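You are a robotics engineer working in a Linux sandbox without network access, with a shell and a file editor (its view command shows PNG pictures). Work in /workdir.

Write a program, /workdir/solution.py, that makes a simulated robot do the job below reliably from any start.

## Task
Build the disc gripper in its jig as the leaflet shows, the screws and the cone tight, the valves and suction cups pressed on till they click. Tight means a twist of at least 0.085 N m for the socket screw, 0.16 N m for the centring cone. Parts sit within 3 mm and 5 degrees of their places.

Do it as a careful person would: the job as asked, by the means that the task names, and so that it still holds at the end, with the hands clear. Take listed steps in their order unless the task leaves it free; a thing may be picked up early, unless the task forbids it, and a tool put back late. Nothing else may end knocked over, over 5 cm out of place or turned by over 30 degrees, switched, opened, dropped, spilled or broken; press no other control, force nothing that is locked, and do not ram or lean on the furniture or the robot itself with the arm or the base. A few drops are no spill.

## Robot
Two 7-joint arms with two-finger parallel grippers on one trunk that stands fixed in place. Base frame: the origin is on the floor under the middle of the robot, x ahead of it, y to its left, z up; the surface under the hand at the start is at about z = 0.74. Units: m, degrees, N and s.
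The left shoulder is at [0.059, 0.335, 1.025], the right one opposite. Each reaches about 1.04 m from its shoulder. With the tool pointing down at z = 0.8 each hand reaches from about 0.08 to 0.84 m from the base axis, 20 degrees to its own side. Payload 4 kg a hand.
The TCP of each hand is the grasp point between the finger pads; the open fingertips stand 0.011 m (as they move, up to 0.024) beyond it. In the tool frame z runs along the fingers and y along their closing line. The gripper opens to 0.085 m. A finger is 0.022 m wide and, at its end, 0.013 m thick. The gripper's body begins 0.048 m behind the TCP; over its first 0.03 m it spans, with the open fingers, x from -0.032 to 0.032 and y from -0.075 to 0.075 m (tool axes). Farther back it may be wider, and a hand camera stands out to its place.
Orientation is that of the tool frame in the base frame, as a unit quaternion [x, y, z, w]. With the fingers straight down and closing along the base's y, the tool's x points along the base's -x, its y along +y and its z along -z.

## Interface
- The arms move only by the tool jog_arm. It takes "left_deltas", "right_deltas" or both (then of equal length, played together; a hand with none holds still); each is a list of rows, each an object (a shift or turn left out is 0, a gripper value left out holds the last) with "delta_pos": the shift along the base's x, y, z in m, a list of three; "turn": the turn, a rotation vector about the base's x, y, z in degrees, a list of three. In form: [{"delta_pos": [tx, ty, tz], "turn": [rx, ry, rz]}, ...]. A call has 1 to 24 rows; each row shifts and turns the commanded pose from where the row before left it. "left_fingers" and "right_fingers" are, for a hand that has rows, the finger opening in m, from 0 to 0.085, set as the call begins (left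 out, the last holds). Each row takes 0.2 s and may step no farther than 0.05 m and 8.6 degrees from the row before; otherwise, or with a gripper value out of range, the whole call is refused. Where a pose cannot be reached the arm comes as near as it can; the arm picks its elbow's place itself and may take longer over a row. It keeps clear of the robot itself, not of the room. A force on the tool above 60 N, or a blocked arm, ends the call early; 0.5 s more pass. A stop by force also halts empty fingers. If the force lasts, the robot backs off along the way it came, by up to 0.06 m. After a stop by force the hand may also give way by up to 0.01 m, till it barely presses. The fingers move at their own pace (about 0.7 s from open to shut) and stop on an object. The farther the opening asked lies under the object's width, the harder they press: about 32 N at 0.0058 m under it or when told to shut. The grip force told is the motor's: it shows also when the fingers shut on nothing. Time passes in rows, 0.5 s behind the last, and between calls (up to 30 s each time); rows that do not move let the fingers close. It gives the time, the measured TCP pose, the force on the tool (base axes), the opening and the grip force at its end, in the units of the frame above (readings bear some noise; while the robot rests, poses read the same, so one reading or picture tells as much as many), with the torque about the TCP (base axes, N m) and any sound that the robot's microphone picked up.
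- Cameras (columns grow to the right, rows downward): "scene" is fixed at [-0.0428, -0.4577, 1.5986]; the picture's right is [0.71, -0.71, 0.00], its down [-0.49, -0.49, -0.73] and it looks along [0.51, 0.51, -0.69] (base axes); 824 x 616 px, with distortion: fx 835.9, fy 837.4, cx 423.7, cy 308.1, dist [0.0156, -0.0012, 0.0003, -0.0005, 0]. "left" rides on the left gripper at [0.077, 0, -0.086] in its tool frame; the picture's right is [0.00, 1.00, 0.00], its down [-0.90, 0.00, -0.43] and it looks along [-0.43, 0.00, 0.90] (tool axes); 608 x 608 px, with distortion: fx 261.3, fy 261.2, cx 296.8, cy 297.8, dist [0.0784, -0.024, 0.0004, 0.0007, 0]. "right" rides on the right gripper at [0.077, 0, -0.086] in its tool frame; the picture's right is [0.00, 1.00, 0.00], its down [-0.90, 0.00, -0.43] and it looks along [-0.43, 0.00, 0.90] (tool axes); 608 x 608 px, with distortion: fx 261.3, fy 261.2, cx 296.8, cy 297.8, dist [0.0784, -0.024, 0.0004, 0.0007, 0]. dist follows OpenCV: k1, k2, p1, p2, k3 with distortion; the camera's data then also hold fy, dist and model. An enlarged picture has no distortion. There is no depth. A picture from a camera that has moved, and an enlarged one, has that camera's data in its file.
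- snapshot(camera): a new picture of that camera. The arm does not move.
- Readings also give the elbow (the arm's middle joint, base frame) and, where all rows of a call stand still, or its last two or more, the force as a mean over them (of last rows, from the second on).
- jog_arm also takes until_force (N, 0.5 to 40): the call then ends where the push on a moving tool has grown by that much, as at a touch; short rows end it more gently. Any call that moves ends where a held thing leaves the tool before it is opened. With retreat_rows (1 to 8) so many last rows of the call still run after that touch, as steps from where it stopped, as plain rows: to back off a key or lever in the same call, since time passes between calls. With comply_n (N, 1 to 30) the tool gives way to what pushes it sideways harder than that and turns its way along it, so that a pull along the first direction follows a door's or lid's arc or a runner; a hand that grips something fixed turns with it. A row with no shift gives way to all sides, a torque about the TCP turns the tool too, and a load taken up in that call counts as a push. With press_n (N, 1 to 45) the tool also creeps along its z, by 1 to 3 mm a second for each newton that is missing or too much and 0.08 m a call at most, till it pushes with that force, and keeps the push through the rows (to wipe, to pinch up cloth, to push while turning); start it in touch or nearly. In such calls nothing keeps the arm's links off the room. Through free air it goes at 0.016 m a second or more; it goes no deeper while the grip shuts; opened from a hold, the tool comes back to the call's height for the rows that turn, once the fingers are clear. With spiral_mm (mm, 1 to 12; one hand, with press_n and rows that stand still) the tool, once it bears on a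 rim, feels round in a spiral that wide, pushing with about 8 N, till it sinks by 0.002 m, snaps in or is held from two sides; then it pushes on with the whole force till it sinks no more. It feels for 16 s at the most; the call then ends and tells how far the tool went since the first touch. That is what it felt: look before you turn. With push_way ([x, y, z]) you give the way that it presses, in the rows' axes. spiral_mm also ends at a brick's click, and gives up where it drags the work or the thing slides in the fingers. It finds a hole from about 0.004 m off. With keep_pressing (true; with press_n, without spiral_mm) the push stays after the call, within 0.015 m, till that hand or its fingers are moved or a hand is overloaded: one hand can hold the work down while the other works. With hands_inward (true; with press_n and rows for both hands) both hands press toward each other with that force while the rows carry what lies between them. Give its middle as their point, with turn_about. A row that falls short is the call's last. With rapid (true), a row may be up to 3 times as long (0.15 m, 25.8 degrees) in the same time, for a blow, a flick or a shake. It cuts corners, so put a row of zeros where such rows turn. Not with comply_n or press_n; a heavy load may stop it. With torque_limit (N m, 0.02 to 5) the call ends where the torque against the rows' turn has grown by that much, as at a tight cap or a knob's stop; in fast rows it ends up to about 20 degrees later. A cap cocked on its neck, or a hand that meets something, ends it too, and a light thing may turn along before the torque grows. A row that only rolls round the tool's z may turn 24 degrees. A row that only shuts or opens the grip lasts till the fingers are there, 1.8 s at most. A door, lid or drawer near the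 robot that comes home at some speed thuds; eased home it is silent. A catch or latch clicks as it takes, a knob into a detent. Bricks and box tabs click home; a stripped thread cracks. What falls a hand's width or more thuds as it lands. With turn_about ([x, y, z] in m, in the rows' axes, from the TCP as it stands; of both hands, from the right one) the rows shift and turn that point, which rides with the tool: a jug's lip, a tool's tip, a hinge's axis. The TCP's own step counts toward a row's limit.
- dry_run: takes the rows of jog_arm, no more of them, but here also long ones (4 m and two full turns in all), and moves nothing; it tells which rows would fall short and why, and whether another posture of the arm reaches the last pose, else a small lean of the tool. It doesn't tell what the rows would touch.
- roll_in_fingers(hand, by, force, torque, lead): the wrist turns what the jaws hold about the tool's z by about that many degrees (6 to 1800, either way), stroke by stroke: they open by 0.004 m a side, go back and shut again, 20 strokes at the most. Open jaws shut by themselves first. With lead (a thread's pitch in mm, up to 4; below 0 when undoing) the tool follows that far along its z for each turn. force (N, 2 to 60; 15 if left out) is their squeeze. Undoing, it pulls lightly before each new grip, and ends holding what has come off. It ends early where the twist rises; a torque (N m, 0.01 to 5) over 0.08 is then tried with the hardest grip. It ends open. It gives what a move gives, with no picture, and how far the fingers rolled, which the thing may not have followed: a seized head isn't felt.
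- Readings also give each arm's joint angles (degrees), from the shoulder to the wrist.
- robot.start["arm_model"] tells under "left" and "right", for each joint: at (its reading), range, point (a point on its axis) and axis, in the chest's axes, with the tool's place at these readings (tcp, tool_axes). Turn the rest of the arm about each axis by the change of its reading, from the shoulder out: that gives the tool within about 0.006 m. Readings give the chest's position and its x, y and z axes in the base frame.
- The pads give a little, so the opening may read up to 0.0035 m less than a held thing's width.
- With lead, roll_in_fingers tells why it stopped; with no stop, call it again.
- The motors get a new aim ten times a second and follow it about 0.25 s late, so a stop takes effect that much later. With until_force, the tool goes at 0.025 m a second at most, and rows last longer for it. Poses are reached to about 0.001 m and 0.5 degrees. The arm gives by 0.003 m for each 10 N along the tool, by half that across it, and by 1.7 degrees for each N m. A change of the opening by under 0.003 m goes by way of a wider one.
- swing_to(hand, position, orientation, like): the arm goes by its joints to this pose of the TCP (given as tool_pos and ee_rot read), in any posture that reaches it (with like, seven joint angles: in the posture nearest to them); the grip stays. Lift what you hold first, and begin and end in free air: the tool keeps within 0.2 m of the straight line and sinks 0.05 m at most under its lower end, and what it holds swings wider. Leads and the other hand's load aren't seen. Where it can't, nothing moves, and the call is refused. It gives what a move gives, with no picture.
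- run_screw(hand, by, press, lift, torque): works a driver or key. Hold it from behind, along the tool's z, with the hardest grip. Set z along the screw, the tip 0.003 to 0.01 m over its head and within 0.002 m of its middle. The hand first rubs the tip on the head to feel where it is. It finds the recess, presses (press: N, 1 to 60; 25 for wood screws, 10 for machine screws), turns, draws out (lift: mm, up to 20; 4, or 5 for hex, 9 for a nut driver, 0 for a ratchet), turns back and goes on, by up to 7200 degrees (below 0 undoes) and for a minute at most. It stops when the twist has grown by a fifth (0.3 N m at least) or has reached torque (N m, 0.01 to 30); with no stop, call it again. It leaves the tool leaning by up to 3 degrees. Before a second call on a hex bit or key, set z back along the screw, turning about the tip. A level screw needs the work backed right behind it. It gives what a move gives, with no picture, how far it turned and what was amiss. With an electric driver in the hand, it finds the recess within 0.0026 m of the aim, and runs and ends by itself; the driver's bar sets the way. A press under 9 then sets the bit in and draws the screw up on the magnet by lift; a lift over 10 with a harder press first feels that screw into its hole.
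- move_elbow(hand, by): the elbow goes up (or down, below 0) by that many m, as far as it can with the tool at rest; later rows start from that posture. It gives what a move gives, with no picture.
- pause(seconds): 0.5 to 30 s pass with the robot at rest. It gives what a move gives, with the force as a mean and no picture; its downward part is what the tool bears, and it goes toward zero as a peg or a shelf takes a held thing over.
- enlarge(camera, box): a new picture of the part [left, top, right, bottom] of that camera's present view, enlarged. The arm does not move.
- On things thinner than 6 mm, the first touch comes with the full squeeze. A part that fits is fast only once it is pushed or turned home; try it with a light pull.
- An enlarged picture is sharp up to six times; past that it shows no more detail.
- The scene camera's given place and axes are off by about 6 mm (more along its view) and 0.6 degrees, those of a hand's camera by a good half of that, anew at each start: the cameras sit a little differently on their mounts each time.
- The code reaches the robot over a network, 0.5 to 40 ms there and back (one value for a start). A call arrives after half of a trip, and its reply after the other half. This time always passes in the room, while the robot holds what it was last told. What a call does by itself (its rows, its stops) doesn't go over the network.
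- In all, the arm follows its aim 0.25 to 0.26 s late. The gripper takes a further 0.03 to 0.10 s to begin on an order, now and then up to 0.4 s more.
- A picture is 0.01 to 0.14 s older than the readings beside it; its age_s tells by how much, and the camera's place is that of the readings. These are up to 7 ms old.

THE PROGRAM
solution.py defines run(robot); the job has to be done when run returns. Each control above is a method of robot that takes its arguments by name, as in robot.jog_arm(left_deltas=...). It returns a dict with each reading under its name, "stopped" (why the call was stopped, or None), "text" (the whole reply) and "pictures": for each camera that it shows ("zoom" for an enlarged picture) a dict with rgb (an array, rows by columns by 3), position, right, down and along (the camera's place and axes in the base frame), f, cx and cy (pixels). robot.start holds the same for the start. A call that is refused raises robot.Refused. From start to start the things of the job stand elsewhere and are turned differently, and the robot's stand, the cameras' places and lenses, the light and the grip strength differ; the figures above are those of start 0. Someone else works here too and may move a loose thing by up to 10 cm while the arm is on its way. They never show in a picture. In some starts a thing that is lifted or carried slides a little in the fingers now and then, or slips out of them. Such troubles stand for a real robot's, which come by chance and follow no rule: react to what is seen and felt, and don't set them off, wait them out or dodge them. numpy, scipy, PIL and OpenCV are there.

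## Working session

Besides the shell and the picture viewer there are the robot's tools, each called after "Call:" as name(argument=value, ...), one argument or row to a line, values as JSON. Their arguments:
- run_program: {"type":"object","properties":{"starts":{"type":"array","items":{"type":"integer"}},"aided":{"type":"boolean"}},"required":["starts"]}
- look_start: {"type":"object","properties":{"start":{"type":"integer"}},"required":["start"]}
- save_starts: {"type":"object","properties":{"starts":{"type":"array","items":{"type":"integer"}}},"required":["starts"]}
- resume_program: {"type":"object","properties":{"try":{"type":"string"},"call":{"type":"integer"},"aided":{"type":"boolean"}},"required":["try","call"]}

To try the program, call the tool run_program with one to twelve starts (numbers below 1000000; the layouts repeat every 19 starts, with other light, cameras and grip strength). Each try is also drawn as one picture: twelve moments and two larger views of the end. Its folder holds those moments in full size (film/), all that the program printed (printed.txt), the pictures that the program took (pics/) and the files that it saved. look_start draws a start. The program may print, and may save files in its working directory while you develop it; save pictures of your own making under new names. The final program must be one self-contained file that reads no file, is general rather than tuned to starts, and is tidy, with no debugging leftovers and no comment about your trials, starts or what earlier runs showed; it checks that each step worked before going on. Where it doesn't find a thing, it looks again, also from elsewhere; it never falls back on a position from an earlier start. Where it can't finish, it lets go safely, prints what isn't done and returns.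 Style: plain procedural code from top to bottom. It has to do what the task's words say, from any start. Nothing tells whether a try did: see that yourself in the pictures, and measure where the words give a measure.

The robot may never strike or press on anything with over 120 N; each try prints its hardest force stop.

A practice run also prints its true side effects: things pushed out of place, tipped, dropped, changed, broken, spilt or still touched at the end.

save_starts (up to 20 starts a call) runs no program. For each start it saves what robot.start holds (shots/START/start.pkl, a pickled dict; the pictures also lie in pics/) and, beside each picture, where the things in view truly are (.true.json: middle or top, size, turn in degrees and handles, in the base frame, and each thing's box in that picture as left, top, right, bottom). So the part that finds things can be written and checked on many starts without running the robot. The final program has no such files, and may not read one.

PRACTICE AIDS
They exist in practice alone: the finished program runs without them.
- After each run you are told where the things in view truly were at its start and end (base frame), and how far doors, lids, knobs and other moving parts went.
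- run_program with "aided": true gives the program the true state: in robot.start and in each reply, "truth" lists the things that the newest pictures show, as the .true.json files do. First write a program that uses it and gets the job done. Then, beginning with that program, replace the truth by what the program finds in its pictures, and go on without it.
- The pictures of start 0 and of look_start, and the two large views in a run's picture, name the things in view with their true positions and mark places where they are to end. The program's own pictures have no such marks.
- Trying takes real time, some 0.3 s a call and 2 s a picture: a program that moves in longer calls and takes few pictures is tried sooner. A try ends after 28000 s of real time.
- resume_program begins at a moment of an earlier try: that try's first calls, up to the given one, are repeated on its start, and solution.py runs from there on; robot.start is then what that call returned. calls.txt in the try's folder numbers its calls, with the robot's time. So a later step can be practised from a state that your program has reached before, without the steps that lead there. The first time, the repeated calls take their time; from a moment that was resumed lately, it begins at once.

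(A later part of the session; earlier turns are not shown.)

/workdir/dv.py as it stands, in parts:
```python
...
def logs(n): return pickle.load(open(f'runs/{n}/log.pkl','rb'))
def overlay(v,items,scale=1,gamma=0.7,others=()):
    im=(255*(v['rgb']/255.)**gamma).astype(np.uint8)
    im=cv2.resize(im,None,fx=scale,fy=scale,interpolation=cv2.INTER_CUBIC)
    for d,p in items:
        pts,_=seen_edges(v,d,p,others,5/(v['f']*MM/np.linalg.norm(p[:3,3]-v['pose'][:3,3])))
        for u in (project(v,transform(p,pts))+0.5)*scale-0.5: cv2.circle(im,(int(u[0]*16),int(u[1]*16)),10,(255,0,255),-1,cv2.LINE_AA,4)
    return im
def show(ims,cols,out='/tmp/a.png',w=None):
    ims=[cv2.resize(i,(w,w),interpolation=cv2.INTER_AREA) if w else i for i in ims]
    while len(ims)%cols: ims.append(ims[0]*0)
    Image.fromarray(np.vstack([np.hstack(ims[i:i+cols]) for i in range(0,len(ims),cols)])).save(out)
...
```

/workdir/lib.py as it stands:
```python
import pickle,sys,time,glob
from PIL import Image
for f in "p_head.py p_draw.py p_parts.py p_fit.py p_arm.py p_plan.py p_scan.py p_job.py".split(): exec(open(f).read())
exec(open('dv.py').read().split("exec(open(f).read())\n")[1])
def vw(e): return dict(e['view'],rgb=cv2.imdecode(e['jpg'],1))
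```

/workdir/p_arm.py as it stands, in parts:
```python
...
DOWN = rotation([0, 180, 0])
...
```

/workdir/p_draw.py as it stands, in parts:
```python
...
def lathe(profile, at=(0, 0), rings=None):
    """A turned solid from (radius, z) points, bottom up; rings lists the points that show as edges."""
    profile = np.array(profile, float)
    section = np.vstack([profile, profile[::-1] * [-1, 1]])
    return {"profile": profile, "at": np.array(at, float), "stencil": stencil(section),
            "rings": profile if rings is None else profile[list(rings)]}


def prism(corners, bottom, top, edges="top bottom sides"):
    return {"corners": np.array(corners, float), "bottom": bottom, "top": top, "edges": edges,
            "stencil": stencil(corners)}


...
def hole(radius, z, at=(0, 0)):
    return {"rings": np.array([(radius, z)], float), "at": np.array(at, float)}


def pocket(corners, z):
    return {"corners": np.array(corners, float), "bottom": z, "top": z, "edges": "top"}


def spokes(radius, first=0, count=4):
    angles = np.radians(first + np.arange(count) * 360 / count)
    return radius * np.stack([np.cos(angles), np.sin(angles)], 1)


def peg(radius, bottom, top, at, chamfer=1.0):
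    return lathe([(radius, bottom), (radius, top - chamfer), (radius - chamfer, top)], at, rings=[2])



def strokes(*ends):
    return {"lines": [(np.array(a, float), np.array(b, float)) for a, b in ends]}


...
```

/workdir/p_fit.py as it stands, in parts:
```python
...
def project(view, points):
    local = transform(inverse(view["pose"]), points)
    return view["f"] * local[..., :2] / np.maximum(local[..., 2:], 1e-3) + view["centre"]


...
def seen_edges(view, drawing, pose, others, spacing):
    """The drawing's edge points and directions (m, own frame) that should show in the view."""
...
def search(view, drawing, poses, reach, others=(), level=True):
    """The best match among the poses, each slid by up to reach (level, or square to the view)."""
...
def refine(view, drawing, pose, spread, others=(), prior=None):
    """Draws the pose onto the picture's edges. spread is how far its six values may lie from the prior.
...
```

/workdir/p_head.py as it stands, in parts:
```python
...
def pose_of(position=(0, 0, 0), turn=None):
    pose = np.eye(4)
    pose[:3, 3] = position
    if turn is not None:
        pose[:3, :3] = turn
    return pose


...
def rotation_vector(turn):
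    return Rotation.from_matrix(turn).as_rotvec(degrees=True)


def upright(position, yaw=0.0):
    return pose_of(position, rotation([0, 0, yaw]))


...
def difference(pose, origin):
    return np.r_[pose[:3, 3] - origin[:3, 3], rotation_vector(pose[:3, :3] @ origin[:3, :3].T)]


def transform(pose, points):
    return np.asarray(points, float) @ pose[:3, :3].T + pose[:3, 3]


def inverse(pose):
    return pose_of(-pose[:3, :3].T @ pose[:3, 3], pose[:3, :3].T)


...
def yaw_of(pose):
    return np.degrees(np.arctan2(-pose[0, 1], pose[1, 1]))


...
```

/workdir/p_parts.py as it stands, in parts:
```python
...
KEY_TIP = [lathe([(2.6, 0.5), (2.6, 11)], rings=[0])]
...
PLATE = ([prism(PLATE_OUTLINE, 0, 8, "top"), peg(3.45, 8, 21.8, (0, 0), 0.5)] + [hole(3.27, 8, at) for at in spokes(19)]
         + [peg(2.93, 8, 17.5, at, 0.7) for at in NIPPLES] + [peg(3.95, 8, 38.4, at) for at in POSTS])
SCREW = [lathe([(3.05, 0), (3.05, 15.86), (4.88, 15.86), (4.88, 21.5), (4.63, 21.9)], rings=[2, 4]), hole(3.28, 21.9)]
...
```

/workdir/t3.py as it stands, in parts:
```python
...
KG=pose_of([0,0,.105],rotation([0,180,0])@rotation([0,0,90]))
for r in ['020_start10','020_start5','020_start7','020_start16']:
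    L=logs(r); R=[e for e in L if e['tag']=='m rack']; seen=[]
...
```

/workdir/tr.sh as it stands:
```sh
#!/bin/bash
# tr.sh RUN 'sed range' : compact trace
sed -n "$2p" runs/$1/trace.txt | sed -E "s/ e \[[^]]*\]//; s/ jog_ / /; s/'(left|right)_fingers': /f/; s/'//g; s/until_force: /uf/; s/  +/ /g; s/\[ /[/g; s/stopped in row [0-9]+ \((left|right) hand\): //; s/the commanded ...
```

```bash
cd /workdir && grep -n "run_" runs/016_start10/trace.txt | cut -c1-420; echo; grep -n "run_\| tip" runs/020_start16/trace.txt | sed -E 's/ e \[[^]]*\]//' | cut -c1-330
```

```text
21:#92 240.1 r run_ {'by': 5000, 'press': 10, 'lift': 5, 'torque': 0.15} [467.7  36.5 928.6] y47 e [-0. -0. -0.] F [-0.4, 0.2, -0.4] T [-0.02, -0.02, 0.01] o 0.0158 38.9 ['turned: 694.0']
23:#94 287.4 r run_ {'by': 5000, 'press': 10, 'lift': 5, 'torque': 0.15} [467.8  37.1 926.7] y60 e [ 0.  0. -0.] F [0.1, 0.6, -0.1] T [0.01, 0.01, -0.01] o 0.0158 38.9 ['turned: 908.0']
25:#96 317.9 r run_ {'by': 5000, 'press': 10, 'lift': 5, 'torque': 0.15} [469.1  38.3 918.5] y-253 e [ 0.  0. -0.] F [0.5, 0.7, -0.3] T [0.02, -0.03, 0.04] o 0.0158 39.2 ['turned: 542.0', 'stopped: the twist has grown']

124:  tip 35 [ -2.77  -0.69 103.7 ] 0.56
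128:#118 321.3 r run_ {'torque': 0.15} [618.5   7.3 927.3] y-83 F [0.5, 0.5, -0.7] T [0.02, -0.03, 0.02] o 0.0158 38.4 ['turned: 0.0', 'stopped: the bit has found no recess']
133:#123 390.8 r run_ {'torque': 0.15} [617.    3.7 929.9] y-304 F [-0.1, -0.3, -0.3] T [0.0, -0.05, -0.03] o 0.0158 37.8 ['turned: 140.0']
138:#128 451.1 r run_ {'torque': 0.15} [616.3   4.3 926.3] y-306 F [0.8, 0.8, -0.5] T [0.02, 0.0, -0.02] o 0.0158 38.1 ['turned: 301.0']
143:#133 512.9 r run_ {'torque': 0.15} [616.6   4.5 927. ] y51 F [-0.5, -0.3, -0.3] T [-0.03, -0.03, 0.0] o 0.0158 37.8 ['turned: 351.0']
148:#138 573.6 r run_ {'torque': 0.15} [616.4   2.9 924.8] y-307 F [0.4, -0.1, -1.1] T [-0.02, -0.01, -0.01] o 0.0158 38.0 ['turned: 311.0']
153:#143 628.5 r run_ {'torque': 0.15} [617.5   3.5 918.2] y-196 F [0.6, 0.8, 1.7] T [0.01, -0.04, -0.01] o 0.0158 38.0 ['turned: 216.0', 'stopped: the twist has grown']
161:  tip 44 [ -3.95   0.22 103.52] 0.55
165:#155 712.6 r run_ {'torque': 0.15} [616.2  38.5 926.5] y-105 F [0.3, 0.7, 0.0] T [0.0, -0.01, 0.0] o 0.0158 37.6 ['turned: 0.0', 'stopped: the bit has found no recess']
170:#160 785.3 r run_ {'torque': 0.15} [614.9  45.6 920.3] y-284 F [0.6, -0.2, -0.6] T [0.0, 0.0, -0.02] o 0.0158 37.7 ['turned: 81.0']
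175:#165 855.4 r run_ {'torque': 0.15} [612.2  35.4 925.2] y-100 F [0.0, -0.2, 0.2] T [-0.01, 0.02, 0.0] o 0.0158 38.1 ['turned: 0.0', 'stopped: the bit has found no recess']
180:#170 918.2 r run_ {'torque': 0.15} [613.4  38.6 925. ] y-305 F [-0.8, -0.9, 0.1] T [-0.02, 0.02, 0.01] o 0.0158 37.7 ['turned: 674.0']
185:#175 980.4 r run_ {'torque': 0.15} [613.   38.  925.1] y-304 F [-0.6, -0.2, -0.5] T [0.0, 0.01, 0.01] o 0.0158 37.7 ['turned: 272.0']
190:#180 1037.2 r run_ {'torque': 0.15} [613.   39.1 918. ] y-205 F [-0.3, 0.7, 0.7] T [0.06, 0.01, 0.01] o 0.0158 38.1 ['turned: 313.0', 'stopped: the twist has grown']
198:  tip 53 [ -3.81   0.21 101.54] 0.54
```

```bash
cd /workdir && for s in 5 7 10; do echo $s; grep -n "run_\| tip" runs/020_start$s/trace.txt | sed -E "s/ e \[[^]]*\]//; s/\{'torque': 0.15\}//; s/ T \[[^]]*\]//" | cut -c1-230; done
```

```text
5
129:  tip 38 [ -1.21  -0.3  104.99] 0.54
133:#124 326.3 r run_  [568.1  99.8 927.6] y-283 F [-0.7, -0.1, -0.7] o 0.0157 26.2 ['turned: 201.0']
138:#129 388.8 r run_  [567.5 101.2 927.1] y-290 F [0.3, -0.1, -0.7] o 0.0157 25.7 ['turned: 361.0']
143:#134 450.1 r run_  [564.9 100.  928.2] y-292 F [0.4, -0.5, -0.2] o 0.0157 25.8 ['turned: 302.0']
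148:#139 506.0 r run_  [565.8 101.5 924.1] y-284 F [-0.1, -0.1, -0.6] o 0.0157 26.0 ['turned: 423.0']
153:#144 551.5 r run_  [567.  101.  917.8] y-40 F [1.2, -0.4, 0.9] o 0.0157 25.4 ['turned: 192.0', 'stopped: the twist has grown']
161:  tip 46 [ -1.9    0.18 104.51] 0.56
165:#156 642.1 r run_  [565.5 134.4 927.1] y-294 F [-0.2, -0.5, 0.6] o 0.0157 25.7 ['turned: 421.0']
170:#161 703.6 r run_  [566.1 135.3 924.5] y-287 F [0.4, -1.2, 0.1] o 0.0157 25.3 ['turned: 361.0']
175:#166 763.6 r run_  [565.  134.6 924.5] y-286 F [0.2, -0.7, -0.6] o 0.0157 25.7 ['turned: 312.0']
180:#171 825.8 r run_  [566.2 134.4 921.8] y-288 F [0.4, 0.7, -0.7] o 0.0157 26.3 ['turned: 321.0']
185:#176 857.3 r run_  [567.9 135.8 917.5] y-130 F [-0.4, -0.2, 0.6] o 0.0157 26.0 ['turned: 35.0', 'stopped: the twist has grown']
189:  tip 53 [ -1.9    0.18 104.51] 0.44
194:  tip 55 [ -1.9    0.18 104.51] 0.48
203:  tip 58 [-0.15 -0.09 98.6 ] 0.8
7
119:  tip 34 [ -1.94  -0.74 104.4 ] 0.52
123:#114 305.7 r run_  [619.8 -93.8 926.1] y-89 F [0.3, 0.7, 0.5] o 0.0158 21.1 ['turned: 0.0', 'stopped: the bit has found no recess']
128:#119 373.6 r run_  [617.3 -97.6 928.9] y41 F [0.1, 0.5, -0.5] o 0.0158 20.6 ['turned: 351.0']
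133:#124 443.4 r run_  [616.  -97.3 930.7] y-137 F [0.4, -1.3, -0.3] o 0.0158 20.7 ['turned: 0.0', 'stopped: the bit has found no recess']
138:#129 513.7 r run_  [617.8 -99.9 930.2] y-151 F [-0.5, 0.1, 0.1] o 0.0158 20.7 ['turned: 0.0', 'stopped: the bit has found no recess']
143:#134 573.9 r run_  [616.5 -95.4 929. ] y-312 F [0.7, 0.2, -0.4] o 0.0158 20.7 ['turned: 171.0', 'stopped: the bit has found no recess']
148:#139 631.6 r run_  [616.6 -97.6 920.8] y-299 F [0.1, 0.2, 1.0] o 0.0158 20.8 ['turned: 313.0', 'stopped: the twist has grown']
156:  tip 43 [ -1.1   -0.12 108.75] 0.57
160:#151 713.8 r run_  [622.2 -60.3 931.3] y-94 F [-0.1, -0.5, 0.1] o 0.0158 20.7 ['turned: 0.0', 'stopped: the bit has found no recess']
165:#156 772.4 r run_  [619.7 -61.2 936.5] y-96 F [0.4, -0.7, 6.0] o 0.0158 21.2 ['turned: 0.0', 'stopped: the bit has found no recess']
170:#161 831.4 r run_  [620.5 -70.9 931.4] y-285 F [-0.1, -0.3, -1.4] o 0.0158 20.7 ['turned: 616.0', 'stopped: it turns freely and follows no thread']
175:#166 906.1 r run_  [610.9 -67.  936.7] y45 F [0.1, -0.9, -0.2] o 0.0158 21.3 ['turned: 634.0']
180:#171 975.5 r run_  [614.5 -63.5 941.2] y-128 F [0.2, -0.8, -0.1] o 0.0158 20.5 ['turned: 0.0', 'stopped: the bit has found no recess']
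185:#176 1045.8 r run_  [622.  -50.9 934.9] y-313 F [0.1, 0.1, -1.3] o 0.0158 21.2 ['turned: 211.0']
190:#181 1116.0 r run_  [615.9 -62.  936.2] y-112 F [0.9, -0.6, -0.7] o 0.0158 20.8 ['turned: 0.0', 'stopped: the bit has found no recess']
202:  tip 54 [ -1.1   -0.12 108.75] 0.42
203:!! TROUBLE the key's tip is not seen
210:  tip 57 [ -1.1   -0.12 108.75] 0.42
211:!! TROUBLE the key's tip is not seen
218:  tip 60 [  6.4    0.09 120.15] 0.89
222:#210 1226.0 r run_  [617.6 -59.5 941.4] y-309 F [0.5, 0.2, -0.4] o 0.0158 20.9 ['turned: 371.0']
227:#215 1300.5 r run_  [616.8 -59.8 936.8] y-306 F [0.2, 0.1, -0.9] o 0.0158 20.5 ['turned: 441.0']
232:#220 1326.2 r run_  [617.9 -60.3 932.4] y-86 F [0.0, -0.4, -0.2] o 0.0158 20.6 ['turned: 20.0', 'stopped: the twist has grown']
240:  tip 66 [  6.4    0.09 120.15] 0.42
241:!! TROUBLE the key's tip is not seen
245:  tip 68 [  6.4    0.09 120.15] 0.48
250:  tip 70 [  6.4    0.09 120.15] 0.49
259:  tip 73 [  6.4    0.09 120.15] 0.44
260:!! TROUBLE the key's tip is not seen
264:  tip 75 [  6.4    0.09 120.15] 0.48
10
119:  tip 35 [ -1.34  -0.32 105.96] 0.54
123:#114 294.2 r run_  [467.6   1.9 929.4] y32 F [-0.5, 0.1, 0.0] o 0.0155 38.3 ['turned: 331.0']
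128:#119 351.8 r run_  [468.8   0.1 930.4] y36 F [-1.0, -0.3, -0.3] o 0.0155 39.0 ['turned: 302.0']
133:#124 412.9 r run_  [466.9   0.6 926. ] y32 F [0.5, 0.9, 0.1] o 0.0155 39.0 ['turned: 180.0']
138:#129 468.6 r run_  [467.7   2.  927.9] y30 F [-0.1, 0.4, 0.0] o 0.0155 39.2 ['turned: 392.0']
143:#134 520.5 r run_  [468.7   3.4 918.8] y-87 F [0.1, -0.6, 1.1] o 0.0155 38.5 ['turned: 5.0', 'stopped: the twist has grown']
151:  tip 43 [ -1.58   0.04 106.26] 0.75
155:#146 605.2 r run_  [466.4  37.1 929.6] y44 F [-1.4, -0.2, -1.1] o 0.0155 39.0 ['turned: 704.0']
160:#151 662.5 r run_  [467.3  37.6 929.9] y43 F [0.2, 0.8, 0.6] o 0.0155 38.6 ['turned: 321.0']
165:#156 725.8 r run_  [467.1  36.9 927.3] y38 F [0.3, -0.7, -0.5] o 0.0155 38.6 ['turned: 181.0']
170:#161 784.9 r run_  [467.9  36.2 925.6] y40 F [0.5, -0.3, -0.6] o 0.0155 38.9 ['turned: 381.0']
175:#166 809.2 r run_  [468.5  37.7 918.6] y-88 F [0.9, 0.3, 0.8] o 0.0155 38.8 ['turned: 5.0', 'stopped: the twist has grown']
179:  tip 50 [ -1.58   0.04 106.26] 0.41
184:  tip 52 [ -1.58   0.04 106.26] 0.41
189:  tip 54 [ -1.58   0.04 106.26] 0.42
194:  tip 56 [ -1.58   0.04 106.26] 0.38
199:  tip 58 [ -1.58   0.04 106.26] 0.37
```

```bash
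cd /workdir && cat dv.py && cat > t5.py <<'E'
exec(open('lib.py').read())
ims=[]
for r,ii in (('020_start16',(35,44,53)),('020_start5',(38,53,58)),('020_start7',(34,60,66)),('020_start10',(35,43,50))):
    L=logs(r)
    for i in ii:
        e=L[i]; v=vw(e); p=project(v,e['pose'][:3,3]); 
        M=np.array([[2.2,0,170-2.2*p[0]],[0,2.2,130-2.2*p[1]]])
        im=cv2.warpAffine(v['rgb'],M,(340,340),flags=cv2.INTER_CUBIC)
        pts,_=seen_edges(v,KEY_TIP,e['pose'],(),1.0)
        for q in project(v,transform(e['pose'],pts)): cv2.circle(im,tuple((q*2.2+M[:,2]).round().astype(int).tolist()),1,(255,0,0),-1)
        cv2.putText(im,f"{r[9:]}:{i}",(3,20),0,.7,(255,255,0),2); ims.append(im)
show(ims,4,w=340)
E
python3 t5.py
```

```text
import pickle,sys,time,glob
from PIL import Image
for f in ['p_head.py','p_draw.py','p_fit.py']: exec(open(f).read())
np.set_printoptions(precision=2,suppress=True,linewidth=170)
MOUNT0=pose_of([0.0766,0,-0.0866],np.array([[0,1,0],[-.9026,0,-.4305],[-.4305,0,.9026]]).T)
def mkview(e,mount=MOUNT0):
    c=e['cam']; p,R=e['cmd'][e['h']]
    tool=pose_of(p+0.35*(np.array(e['rd'][e['h']+'_tool_pos'])-p),R)
    return dict(rgb=c['rgb'],f=c['f'],centre=np.array([c['cx'],c['cy']]),pose=tool@mount,tool=tool)
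def logs(n): return pickle.load(open(f'runs/{n}/log.pkl','rb'))
def overlay(v,items,scale=1,gamma=0.7,others=()):
    im=(255*(v['rgb']/255.)**gamma).astype(np.uint8)
    im=cv2.resize(im,None,fx=scale,fy=scale,interpolation=cv2.INTER_CUBIC)
    for d,p in items:
        pts,_=seen_edges(v,d,p,others,5/(v['f']*MM/np.linalg.norm(p[:3,3]-v['pose'][:3,3])))
        for u in (project(v,transform(p,pts))+0.5)*scale-0.5: cv2.circle(im,(int(u[0]*16),int(u[1]*16)),10,(255,0,255),-1,cv2.LINE_AA,4)
    return im
def show(ims,cols,out='/tmp/a.png',w=None):
    ims=[cv2.resize(i,(w,w),interpolation=cv2.INTER_AREA) if w else i for i in ims]
    while len(ims)%cols: ims.append(ims[0]*0)
    Image.fromarray(np.vstack([np.hstack(ims[i:i+cols]) for i in range(0,len(ims),cols)])).save(out)
def tri(obs):
    A=np.zeros((3,3));b=np.zeros(3)
    for v,uv in obs:
        d=unit(ray_to_height(v,uv,0)-v['pose'][:3,3]); M=np.eye(3)-np.outer(d,d); A+=M; b+=M@v['pose'][:3,3]
    return np.linalg.solve(A,b)
```

View /tmp/a.png

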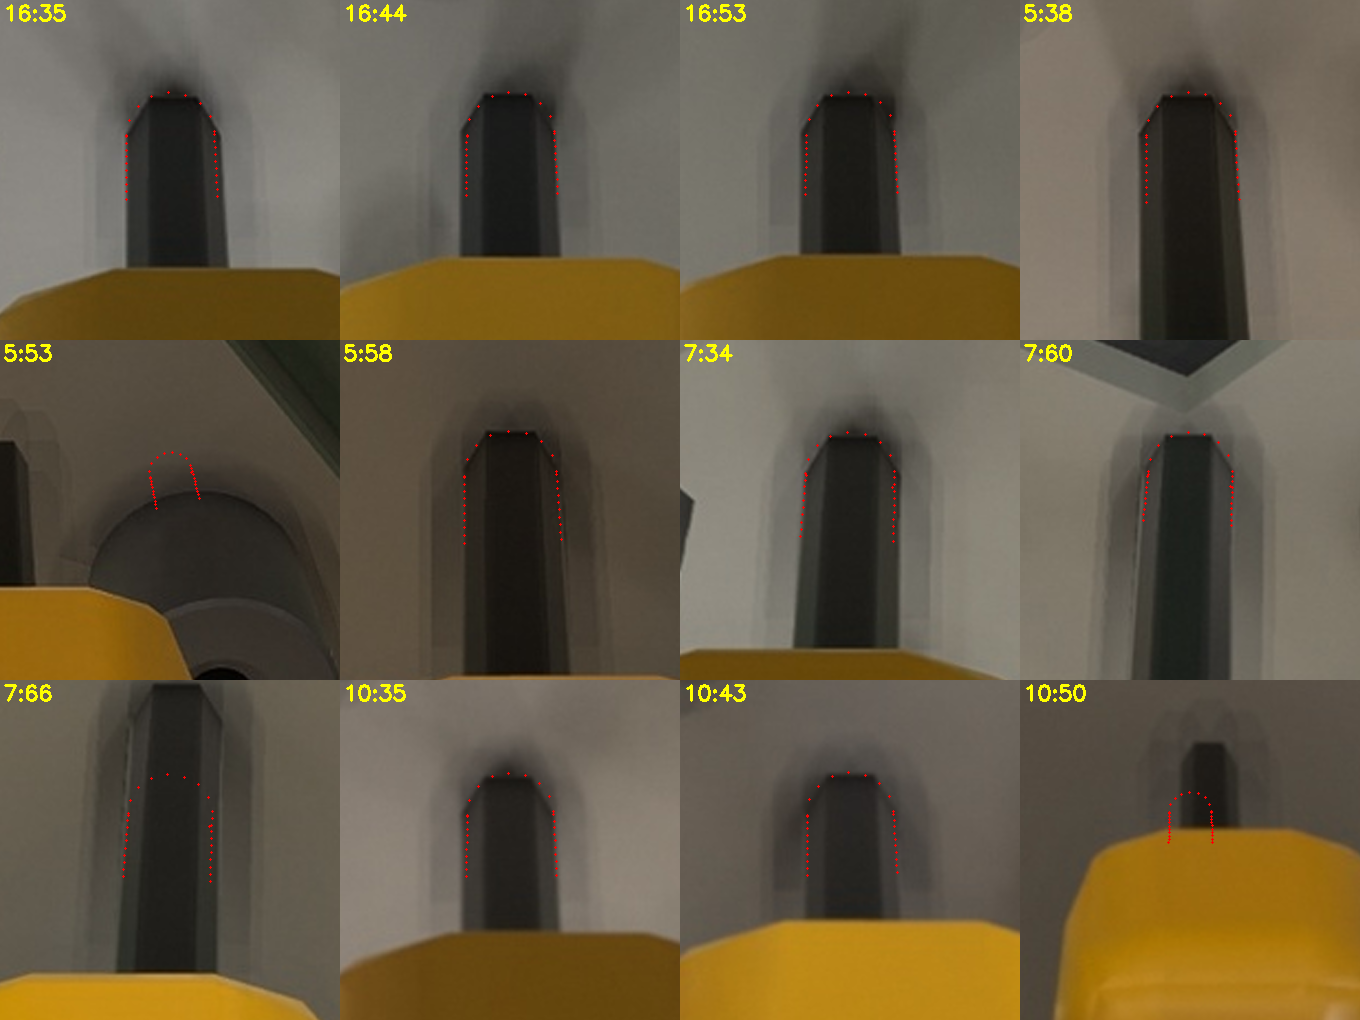

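```bash
cd /workdir && cat > t5.py <<'E'
exec(open('lib.py').read())
ims=[]
L=logs('021_start16')
print([(i,e['tag']) for i,e in enumerate(L)][-22:])
for i,e in enumerate(L):
    if e['tag'] in('t','m screw','g screw'):
        v=vw(e); im=(255*(v['rgb']/255.)**.6).astype(np.uint8); im=im[104:504,104:504].copy(); cv2.putText(im,f"{i} {e['tag']}",(3,20),0,.7,(255,255,0),2); ims.append(im)
show(ims[-8:],4,w=340)
E
python3 t5.py; W=170 ./tr.sh 021_start16 '/CHECKPOINT held/,$' T | head -40
```

```text
[(19, 'm block'), (20, 'm plate'), (21, 'm screw'), (22, 'g screw'), (23, 'g screw'), (24, 'm plate'), (25, 'm screw'), (26, 'm screw'), (27, 'g screw'), (28, 'g screw'), (29, 'm plate'), (30, 'm screw'), (31, 'm key'), (32, 'm plate'), (33, 'm plate'), (34, 'tip'), (35, 'm plate'), (36, 't'), (37, 't'), (38, 't'), (39, 't'), (40, 't')]
CHECKPOINT held 105
#106 248.2 r [635.6 1.2 935.8] y-269 F [-0.3, 0.4, 0.4] T [0.01, 0.0, -0.03] o 0.0157 37.6 
 measure plate 32 [0.9 -0.7 -0.2 0.3 0. -1. ] [617.8 19.8 803.1] 0.96 
#108 252.9 r [637.1 0.8 928.1] y-269 F [-1.2, -0.8, -0.5] T [-0.02, 0.0, -0.01] o 0.0157 38.1 
#109 256.9 r {uf3} [637.1 0.8 915.1] y-269 F [-0.5, -0.6, 0.1] T [0.02, 0.02, 0.04] o 0.0157 37.9 [TOUCH]
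 measure plate 33 [-0.8 -0. 1. 0.2 -0. -0. ] [617.1 19.7 804. ] 0.95 
#112 262.5 r [638.2 0.5 936.6] y-269 F [0.3, 0.3, -0.3] T [0.0, -0.01, 0.0] o 0.0157 37.2 
 tip 34 [0.3 -0.71 103.08] 0.47
#113 264.6 r [617.2 0.7 946.1] y-269 F [-0.2, -0.2, -0.4] T [0.02, -0.01, 0.04] o 0.0157 37.9 
 measure plate 35 [0.3 1.1 -0.5 0.2 0. 0. ] [617.3 20.8 803.6] 0.96 
#115 270.7 r [617.5 1.7 930.6] y-269 F [0.0, 0.6, -0.2] T [0.0, 0.04, 0.01] o 0.0157 38.2 
#116 272.4 r {uf2} [617.5 1.7 926.9] y-269 F [-0.2, 0.3, 0.2] T [-0.03, 0.0, -0.03] o 0.0157 37.6 [TOUCH]
 TIP [-19. 0. 20.3]
#118 273.8 r {press_n: 3} [617.7 2.5 927. ] y-285 F [0.3, 0.1, 3.4] T [-0.07, 0.03, 0.02] o 0.0157 38.2 
 TIP [-18.8 -0.7 20.4]
#119 275.1 r {press_n: 3} [618. 2.6 927. ] y-300 F [0.3, 0.2, 3.3] T [0.04, 0.0, 0.02] o 0.0157 37.7 
 TIP [-18.7 -1. 20.4]
#121 276.5 r {press_n: 3} [618. 2.6 926.9] y46 F [0.9, -0.4, 2.9] T [-0.04, -0.05, 0.03] o 0.0157 37.7 
 TIP [-18.9 -1.3 20.3]
#122 277.8 r {press_n: 3} [617.8 2.5 926.9] y30 F [-0.3, 0.3, 3.2] T [-0.01, 0.01, -0.01] o 0.0157 38.1 
 TIP [-18.5 -0.7 20.3]
#124 279.1 r {press_n: 3} [617.8 2.7 926.9] y15 F [0.1, 0.4, 0.4] T [-0.03, 0.03, -0.01] o 0.0157 37.6 
 TIP [-18.1 -0.3 20.3]
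#125 280.1 r {press_n: 3} [617.1 2.7 927.7] y9 F [1.4, 0.7, -1.5] T [0.0, 0.0, 0.0] o 0.0157 37.9 [right hand out of reach, approached as far as the arm can: row 1 (row 1
 TIP [-18.3 0.4 21.1]
#127 280.9 r {press_n: 3} [618.6 3. 928.2] y9 F [-0.4, 0.8, 0.2] T [0.0, -0.01, 0.01] o 0.0157 38.4 [right hand out of reach, approached as far as the arm can: row 1 (row
 TIP [-18. -1.1 21.6]
#128 281.6 r {press_n: 3} [618.6 3.1 928. ] y9 F [-0.4, -0.2, -0.8] T [0.05, -0.04, -0.03] o 0.0157 37.8 [right hand out of reach, approached as far as the arm can: row 1
 TIP [-18.1 -1.1 21.4]
#130 282.6 l [330. 470. 980.] y75 F [0.0, -0.4, 0.1] T [0.0, -0.02, -0.04] o 0.0766 0.0 
#131 283.8 r [615.6 2.4 937.2] y9 F [-0.1, 0.3, 0.2] T [0.01, 0.0, 0.03] o 0.0157 37.9 [right hand out of reach, approached as far as the arm can: row 1 (row 1: joint 7 a
#132 285.1 r [584.1 -47.6 938.7] y0 F [-0.1, 0.6, 0.1] T [0.0, 0.0, -0.01] o 0.0157 37.5 
#133 287.2 r [449.2 -119.9 1019.9] y0 F [0.0, 0.2, 0.0] T [0.05, 0.01, -0.01] o 0.0157 37.9 
#134 302.4 r swin {position: [0.42, -0.3, 1.05], orientation: [0.2588190451025207, 0.9659258262890682, -1.584809575715882e-17, 5.914589856893348e-17], like: [-30, 25, -55
#135 305.1 r [330.5 -471.3 980.2] y-75 F [-0.8, -0.1, -0.7] T [0.01, 0.01, 0.0] o 0.0157 38.3 
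```

View /tmp/a.png

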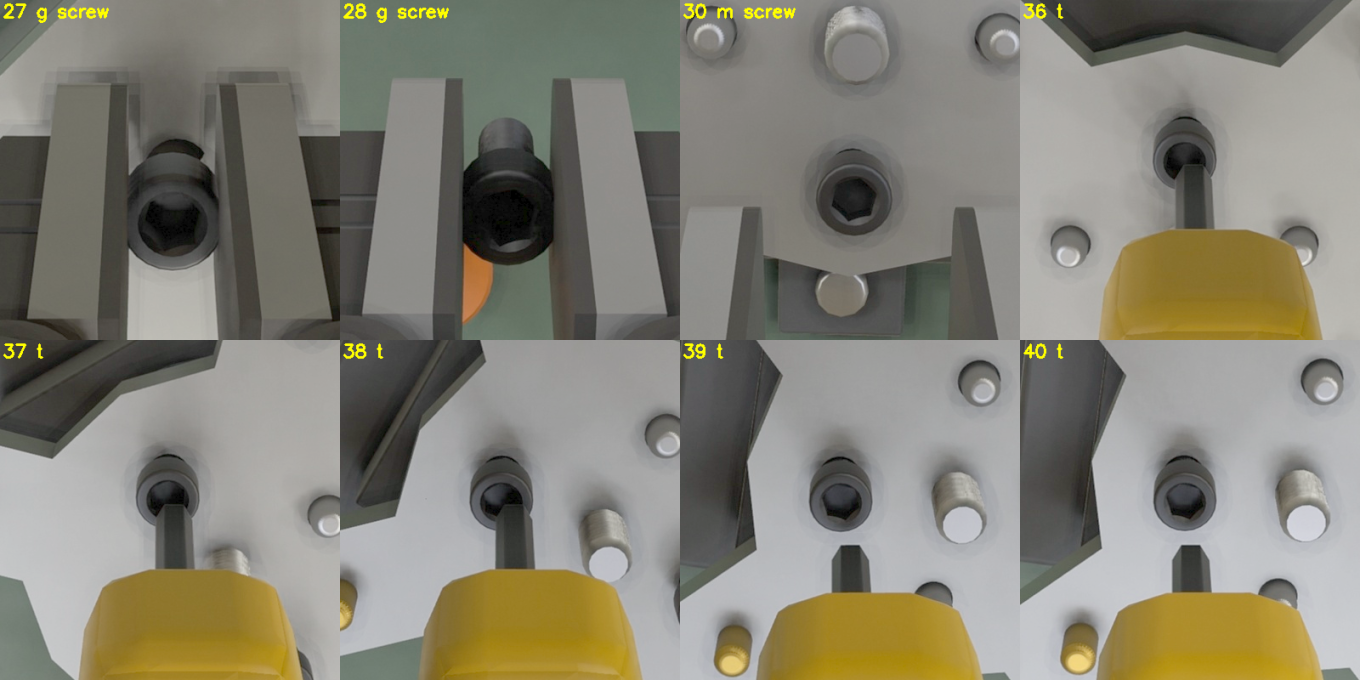

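```bash
cd /workdir && cat > t5.py <<'E'
exec(open('lib.py').read())
L=logs('021_start16')
HEX=[prism(spokes(2.85,30,6),0.2,12,"bottom sides")]
pl=L[35]['pose']; print('plate',pl[:3,3]*1e3, yaw_of(pl))
for i in (25,30): print('screw',transform(inverse(L[i-1]['pose']),L[i]['pose'][:3,3])*1e3, rotation_vector(L[i]['pose'][:3,:3]))
ims=[]
for i in (34,36,37,38,39):
    v=vw(L[i])
    p,s=refine(v,PLATE,search(v,PLATE,[pl],.004),[.002]*3+[.3,.3,2]); print(i,'plate',difference(p,pl)*[1e3,1e3,1e3,1,1,1],s)
    it=[(PLATE,p)]
    if i>34:
        g=p@upright([-.019,0,-.003]); q,s=refine(v,SCREW,search(v,SCREW,[g],.003),[.002,.002,.0003,3,3,.01]); print('  head',transform(inverse(p)@q,[0,0,.022])*1e3,'foot',transform(inverse(p)@q,[0,0,0])*1e3,s); it+=[(SCREW,q)]
    tool=v['pose']@inverse(L[32]['view']['pose'])@L[32]['hand']
    g=tool@pose_of([0,0,.1035],DOWN); q,s=refine(v,HEX,search(v,HEX,[g],.008),[.002,.002,1e-5,.3,.3,2]); print('  tip tool',transform(inverse(tool),q[:3,3])*1e3,'plate',transform(inverse(p),q[:3,3])*1e3,s); it+=[(HEX,q)]
    ims.append(overlay(v,it))
show(ims[:3],3,w=450)
E
python3 t5.py
```

```text
plate [617.32  20.81 803.58] 90.47756907869227
screw [19.01 -0.08 -2.49] [ -0.18   0.36 119.86]
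screw [-19.52  -0.2   -1.8 ] [ -0.21   0.45 136.46]
34 plate [-0.46 -0.89  0.37 -0.04 -0.   -0.02] 0.7078651685393258
  tip tool [ -3.31  -0.43 103.5 ] plate [-15.91 -20.49   7.73] 0.8288288288288288
36 plate [ 0.69 -0.84  0.58  0.2   0.09  0.03] 0.7190184049079754
  head [-18.63  -0.18  19.  ] foot [-18.55  -0.24  -3.  ] 0.6776315789473685
  tip tool [ -4.22  -0.12 103.51] plate [-13.56   1.32  19.36] 0.7339449541284404
37 plate [ 0.58 -1.02  0.68  0.09 -0.14  0.03] 0.6437768240343348
  head [-18.65  -0.37  19.  ] foot [-18.77  -0.43  -3.  ] 0.6776315789473685
  tip tool [ -3.29  -0.14 103.5 ] plate [-14.29  -1.76  19.32] 0.8532110091743119
38 plate [ 0.57 -1.19  0.67 -0.16 -0.22 -0.09] 0.7005730659025788
  head [-18.82  -0.47  19.  ] foot [-18.89  -0.46  -3.  ] 0.6381578947368421
  tip tool [ -3.27  -0.1  103.52] plate [-15.02  -3.03  19.17] 0.6788990825688074
39 plate [-0.46 -1.12  0.77 -0.18 -0.96 -0.43] 0.7456724367509987
  head [-18.78  -0.62  19.01] foot [-18.76  -0.65  -2.99] 0.7
  tip tool [ -8.44  -0.68 103.52] plate [-15.84  -9.16  19.73] 0.8256880733944955
```

View /tmp/a.png

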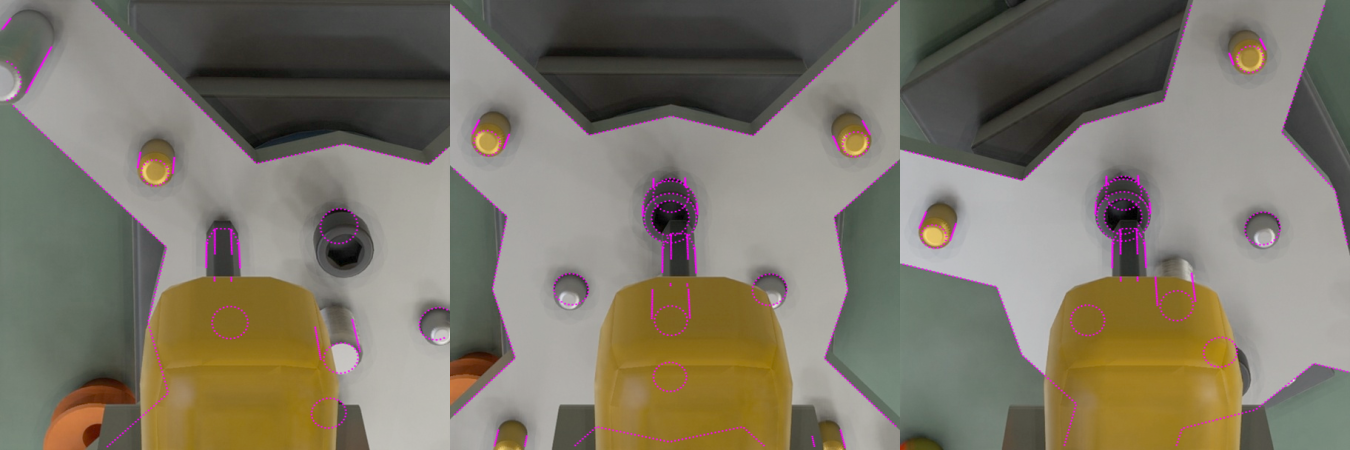

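```bash
cd /workdir && cat > t5.py <<'E'
exec(open('lib.py').read())
HEX=[prism(spokes(2.85,0,6),0.15,2.5,"bottom sides")]
ims=[]
for r,ii in (('020_start16',(35,44,53)),('020_start5',(38,46,58)),('020_start7',(34,43,60,66,73)),('020_start10',(35,43,50)),('021_start16',(34,)),('020_start5',(53,))):
    L=logs(r)
    for i in ii:
        e=L[i]; v=vw(e); 
        q,s=refine(v,HEX,search(v,HEX,[e['pose']],.012),[.001,.001,1e-5,.3,.3,2]); print(r,i,(q[:3,3]-e['pose'][:3,3])*1e3,round(s,2), round(v['f']))
        p=project(v,q[:3,3]); 
        M=np.array([[2.2,0,120-2.2*p[0]],[0,2.2,110-2.2*p[1]]])
        im=cv2.warpAffine(v['rgb'],M,(240,240),flags=cv2.INTER_CUBIC)
        pts,_=seen_edges(v,HEX,q,(),.6)
        for u in project(v,transform(q,pts)): cv2.circle(im,tuple((u*2.2+M[:,2]).round().astype(int).tolist()),1,(255,0,0),-1)
        cv2.putText(im,f"{r[9:]}:{i}",(3,20),0,.7,(255,255,0),2); ims.append(im)
HEAD=[lathe([(4.88, 15.86), (4.88, 21.5), (4.63, 21.9)], rings=[0, 2]), pocket(spokes(3.28,0,6),21.9)]
L=logs('021_start16')
for i in (21,25,26,30,39,40):
    e=L[i]; v=vw(e); g=e['pose'] if 'pose' in e else L[35]['pose']@upright([-.019,0,-.003])
    q,s=refine(v,HEAD,search(v,HEAD,[g@upright([0,0,0],a) for a in range(0,60,6)],.003),[.001,.001,1e-5,.3,.3,4]); print(i,(q[:3,3]-g[:3,3])*1e3,yaw_of(q)%60,round(s,2))
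    p=project(v,transform(q,[0,0,.02])); M=np.array([[2.2,0,120-2.2*p[0]],[0,2.2,120-2.2*p[1]]])
    im=cv2.warpAffine((255*(v['rgb']/255.)**.6).astype(np.uint8),M,(240,240),flags=cv2.INTER_CUBIC)
    pts,_=seen_edges(v,HEAD,q,(),.9)
    for u in project(v,transform(q,pts)): cv2.circle(im,tuple((u*2.2+M[:,2]).round().astype(int).tolist()),1,(255,0,0),-1)
    ims.append(im)
show(ims,6,w=220)
E
python3 t5.py
```

```text
020_start16 35 [-0.21  0.91 -0.  ] 0.59 1593
020_start16 44 [-2.89  0.92 -0.  ] 0.59 1593
020_start16 53 [-2.88  1.39 -0.  ] 0.67 1593
020_start5 38 [ 0.09  3.13 -0.  ] 0.54 1593
020_start5 46 [ 2.11 -1.96  0.  ] 0.64 1593
020_start5 58 [-0.   -0.05  0.  ] 0.79 1593
020_start7 34 [ 0.08  4.49 -0.  ] 0.55 1593
020_start7 43 [ 1.91  3.49 -0.  ] 0.5 1593
020_start7 60 [-3.4  -7.44  0.  ] 0.45 1594
020_start7 66 [ 0.2  -2.24  0.  ] 0.38 1593
020_start7 73 [ 0.23 -0.38 -0.  ] 0.51 1593
020_start10 35 [0.06 3.41 0.  ] 0.64 1593
020_start10 43 [ 0.06 -0.06  0.  ] 0.67 1593
020_start10 50 [ 1.69  6.43 -0.  ] 0.53 994
021_start16 34 [-0.23  2.58 -0.  ] 0.58 1593
020_start5 53 [  3.48 -15.17  -0.  ] 0.42 954
21 [ 0.29 -0.31  0.  ] 5.674024541188829 0.67
25 [ 0.01 -0.04 -0.  ] 6.026269093934985 0.74
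26 [0.3  0.23 0.  ] 5.853854465300109 0.68
30 [ 0.01 -0.03 -0.  ] 22.365415248661094 0.79
39 [-0.32 -0.86 -0.  ] 30.710435737848982 0.49
40 [ 1.12 -0.05 -0.  ] 31.172117415200205 0.5
```

View /tmp/a.png

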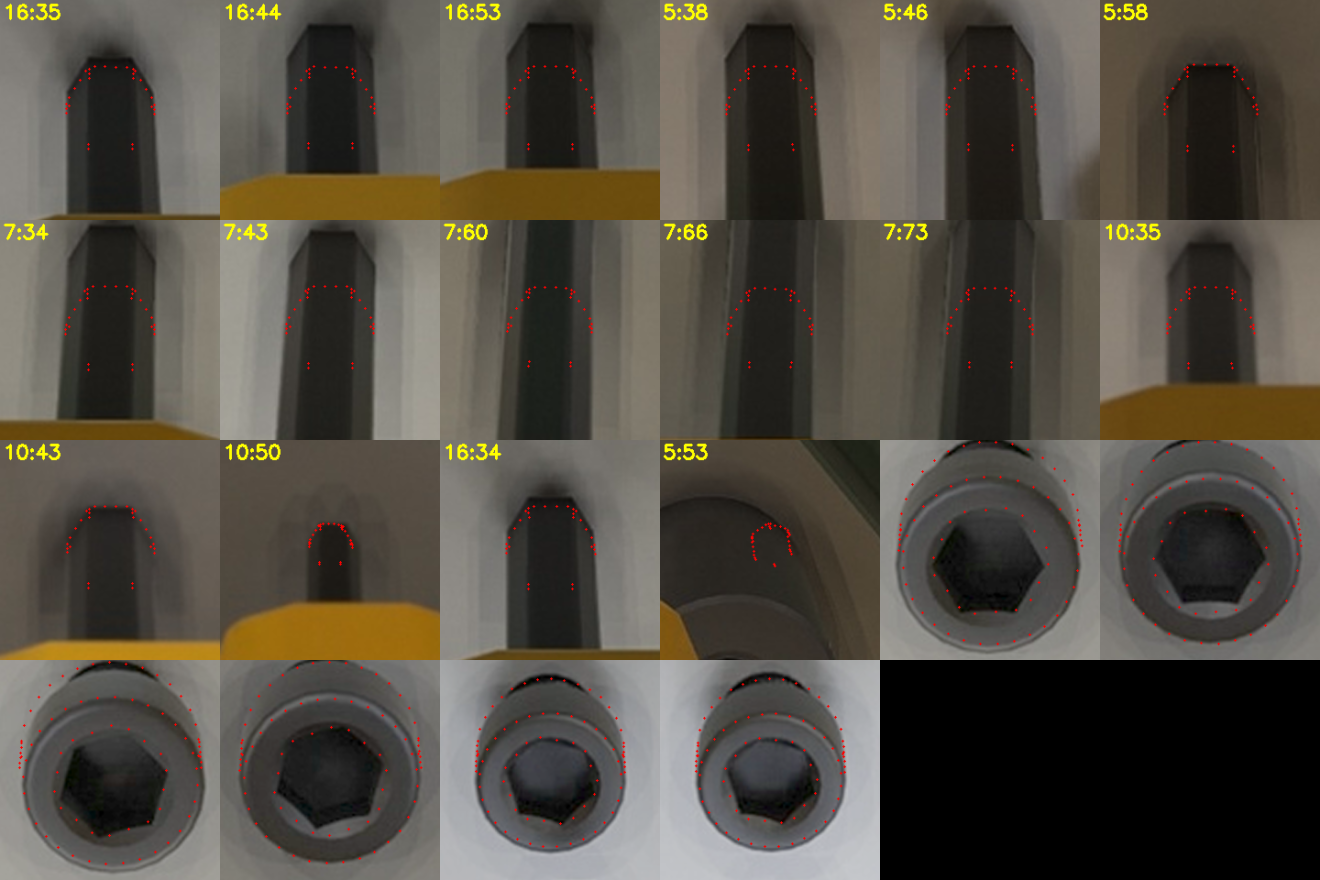

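```bash
cd /workdir && python3 - <<'E'
s=open('t5.py').read()
s=s.replace('HEX=[prism(spokes(2.85,0,6),0.15,2.5,"bottom sides")]','''def chain(corners,pieces):
    pts=np.vstack([np.linspace(a,b,pieces,endpoint=False) for a,b in zip(corners,corners[1:])]+[corners[-1]]); return strokes(*zip(pts,pts[1:]))
def HEXF(sg): return [chain(np.array([(2.85,0,14),(2.85,0,0.15),(1.42,2.47*sg,0.15),(-1.42,2.47*sg,0.15),(-2.85,0,0.15),(-2.85,0,14)]),5)]''')
s=s.replace("v=vw(e); \n","v=vw(e); HEX=HEXF(np.sign(transform(inverse(e['pose']),v['pose'][:3,3])[1]))\n")
s=s.replace("pocket(spokes(3.28,0,6),21.9)]","hole(3.28,21.9),pocket(spokes(3.0,0,6),21.3)]").replace("rings=[0, 2]","rings=[2]")
open('t5.py','w').write(s)
E
python3 t5.py
```

```text
020_start16 35 [-0.18  0.23  0.  ] 1.0 1593
020_start16 44 [-0.01  0.18  0.  ] 0.97 1593
020_start16 53 [-0.11  0.28 -0.  ] 0.86 1593
020_start5 38 [ 0.2   0.22 -0.  ] 1.0 1593
020_start5 46 [-0.04 -0.15 -0.  ] 0.97 1593
020_start5 58 [ 0.15 -0.19 -0.  ] 0.74 1593
020_start7 34 [-0.13  0.23 -0.  ] 1.0 1593
020_start7 43 [-0.92 -1.4  -0.  ] 0.55 1593
020_start7 60 [-1.47  0.42 -0.  ] 0.55 1594
020_start7 66 [ 0.06  5.99 -0.  ] 0.85 1593
020_start7 73 [ 0.05  6.03 -0.  ] 0.86 1593
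020_start10 35 [0.2  0.22 0.  ] 0.91 1593
020_start10 43 [ 0.22 -0.07  0.  ] 0.68 1593
020_start10 50 [ 1.47  6.03 -0.  ] 0.74 994
021_start16 34 [-0.25  0.38 -0.  ] 0.42 1593
020_start5 53 [-9.16 -5.35 -0.  ] 0.43 954
21 [0.01 0.   0.  ] 0.0050759654032616446 0.79
25 [ 0.    0.01 -0.  ] 56.16712976355615 0.82
26 [-0.18  0.47  0.  ] 42.09981823542093 0.74
30 [-0.02  0.01  0.  ] 20.305305059878094 0.81
39 [ 0.07 -0.79  0.  ] 24.693997538757685 0.8
40 [1.45 0.04 0.  ] 24.624122530326133 0.77
```

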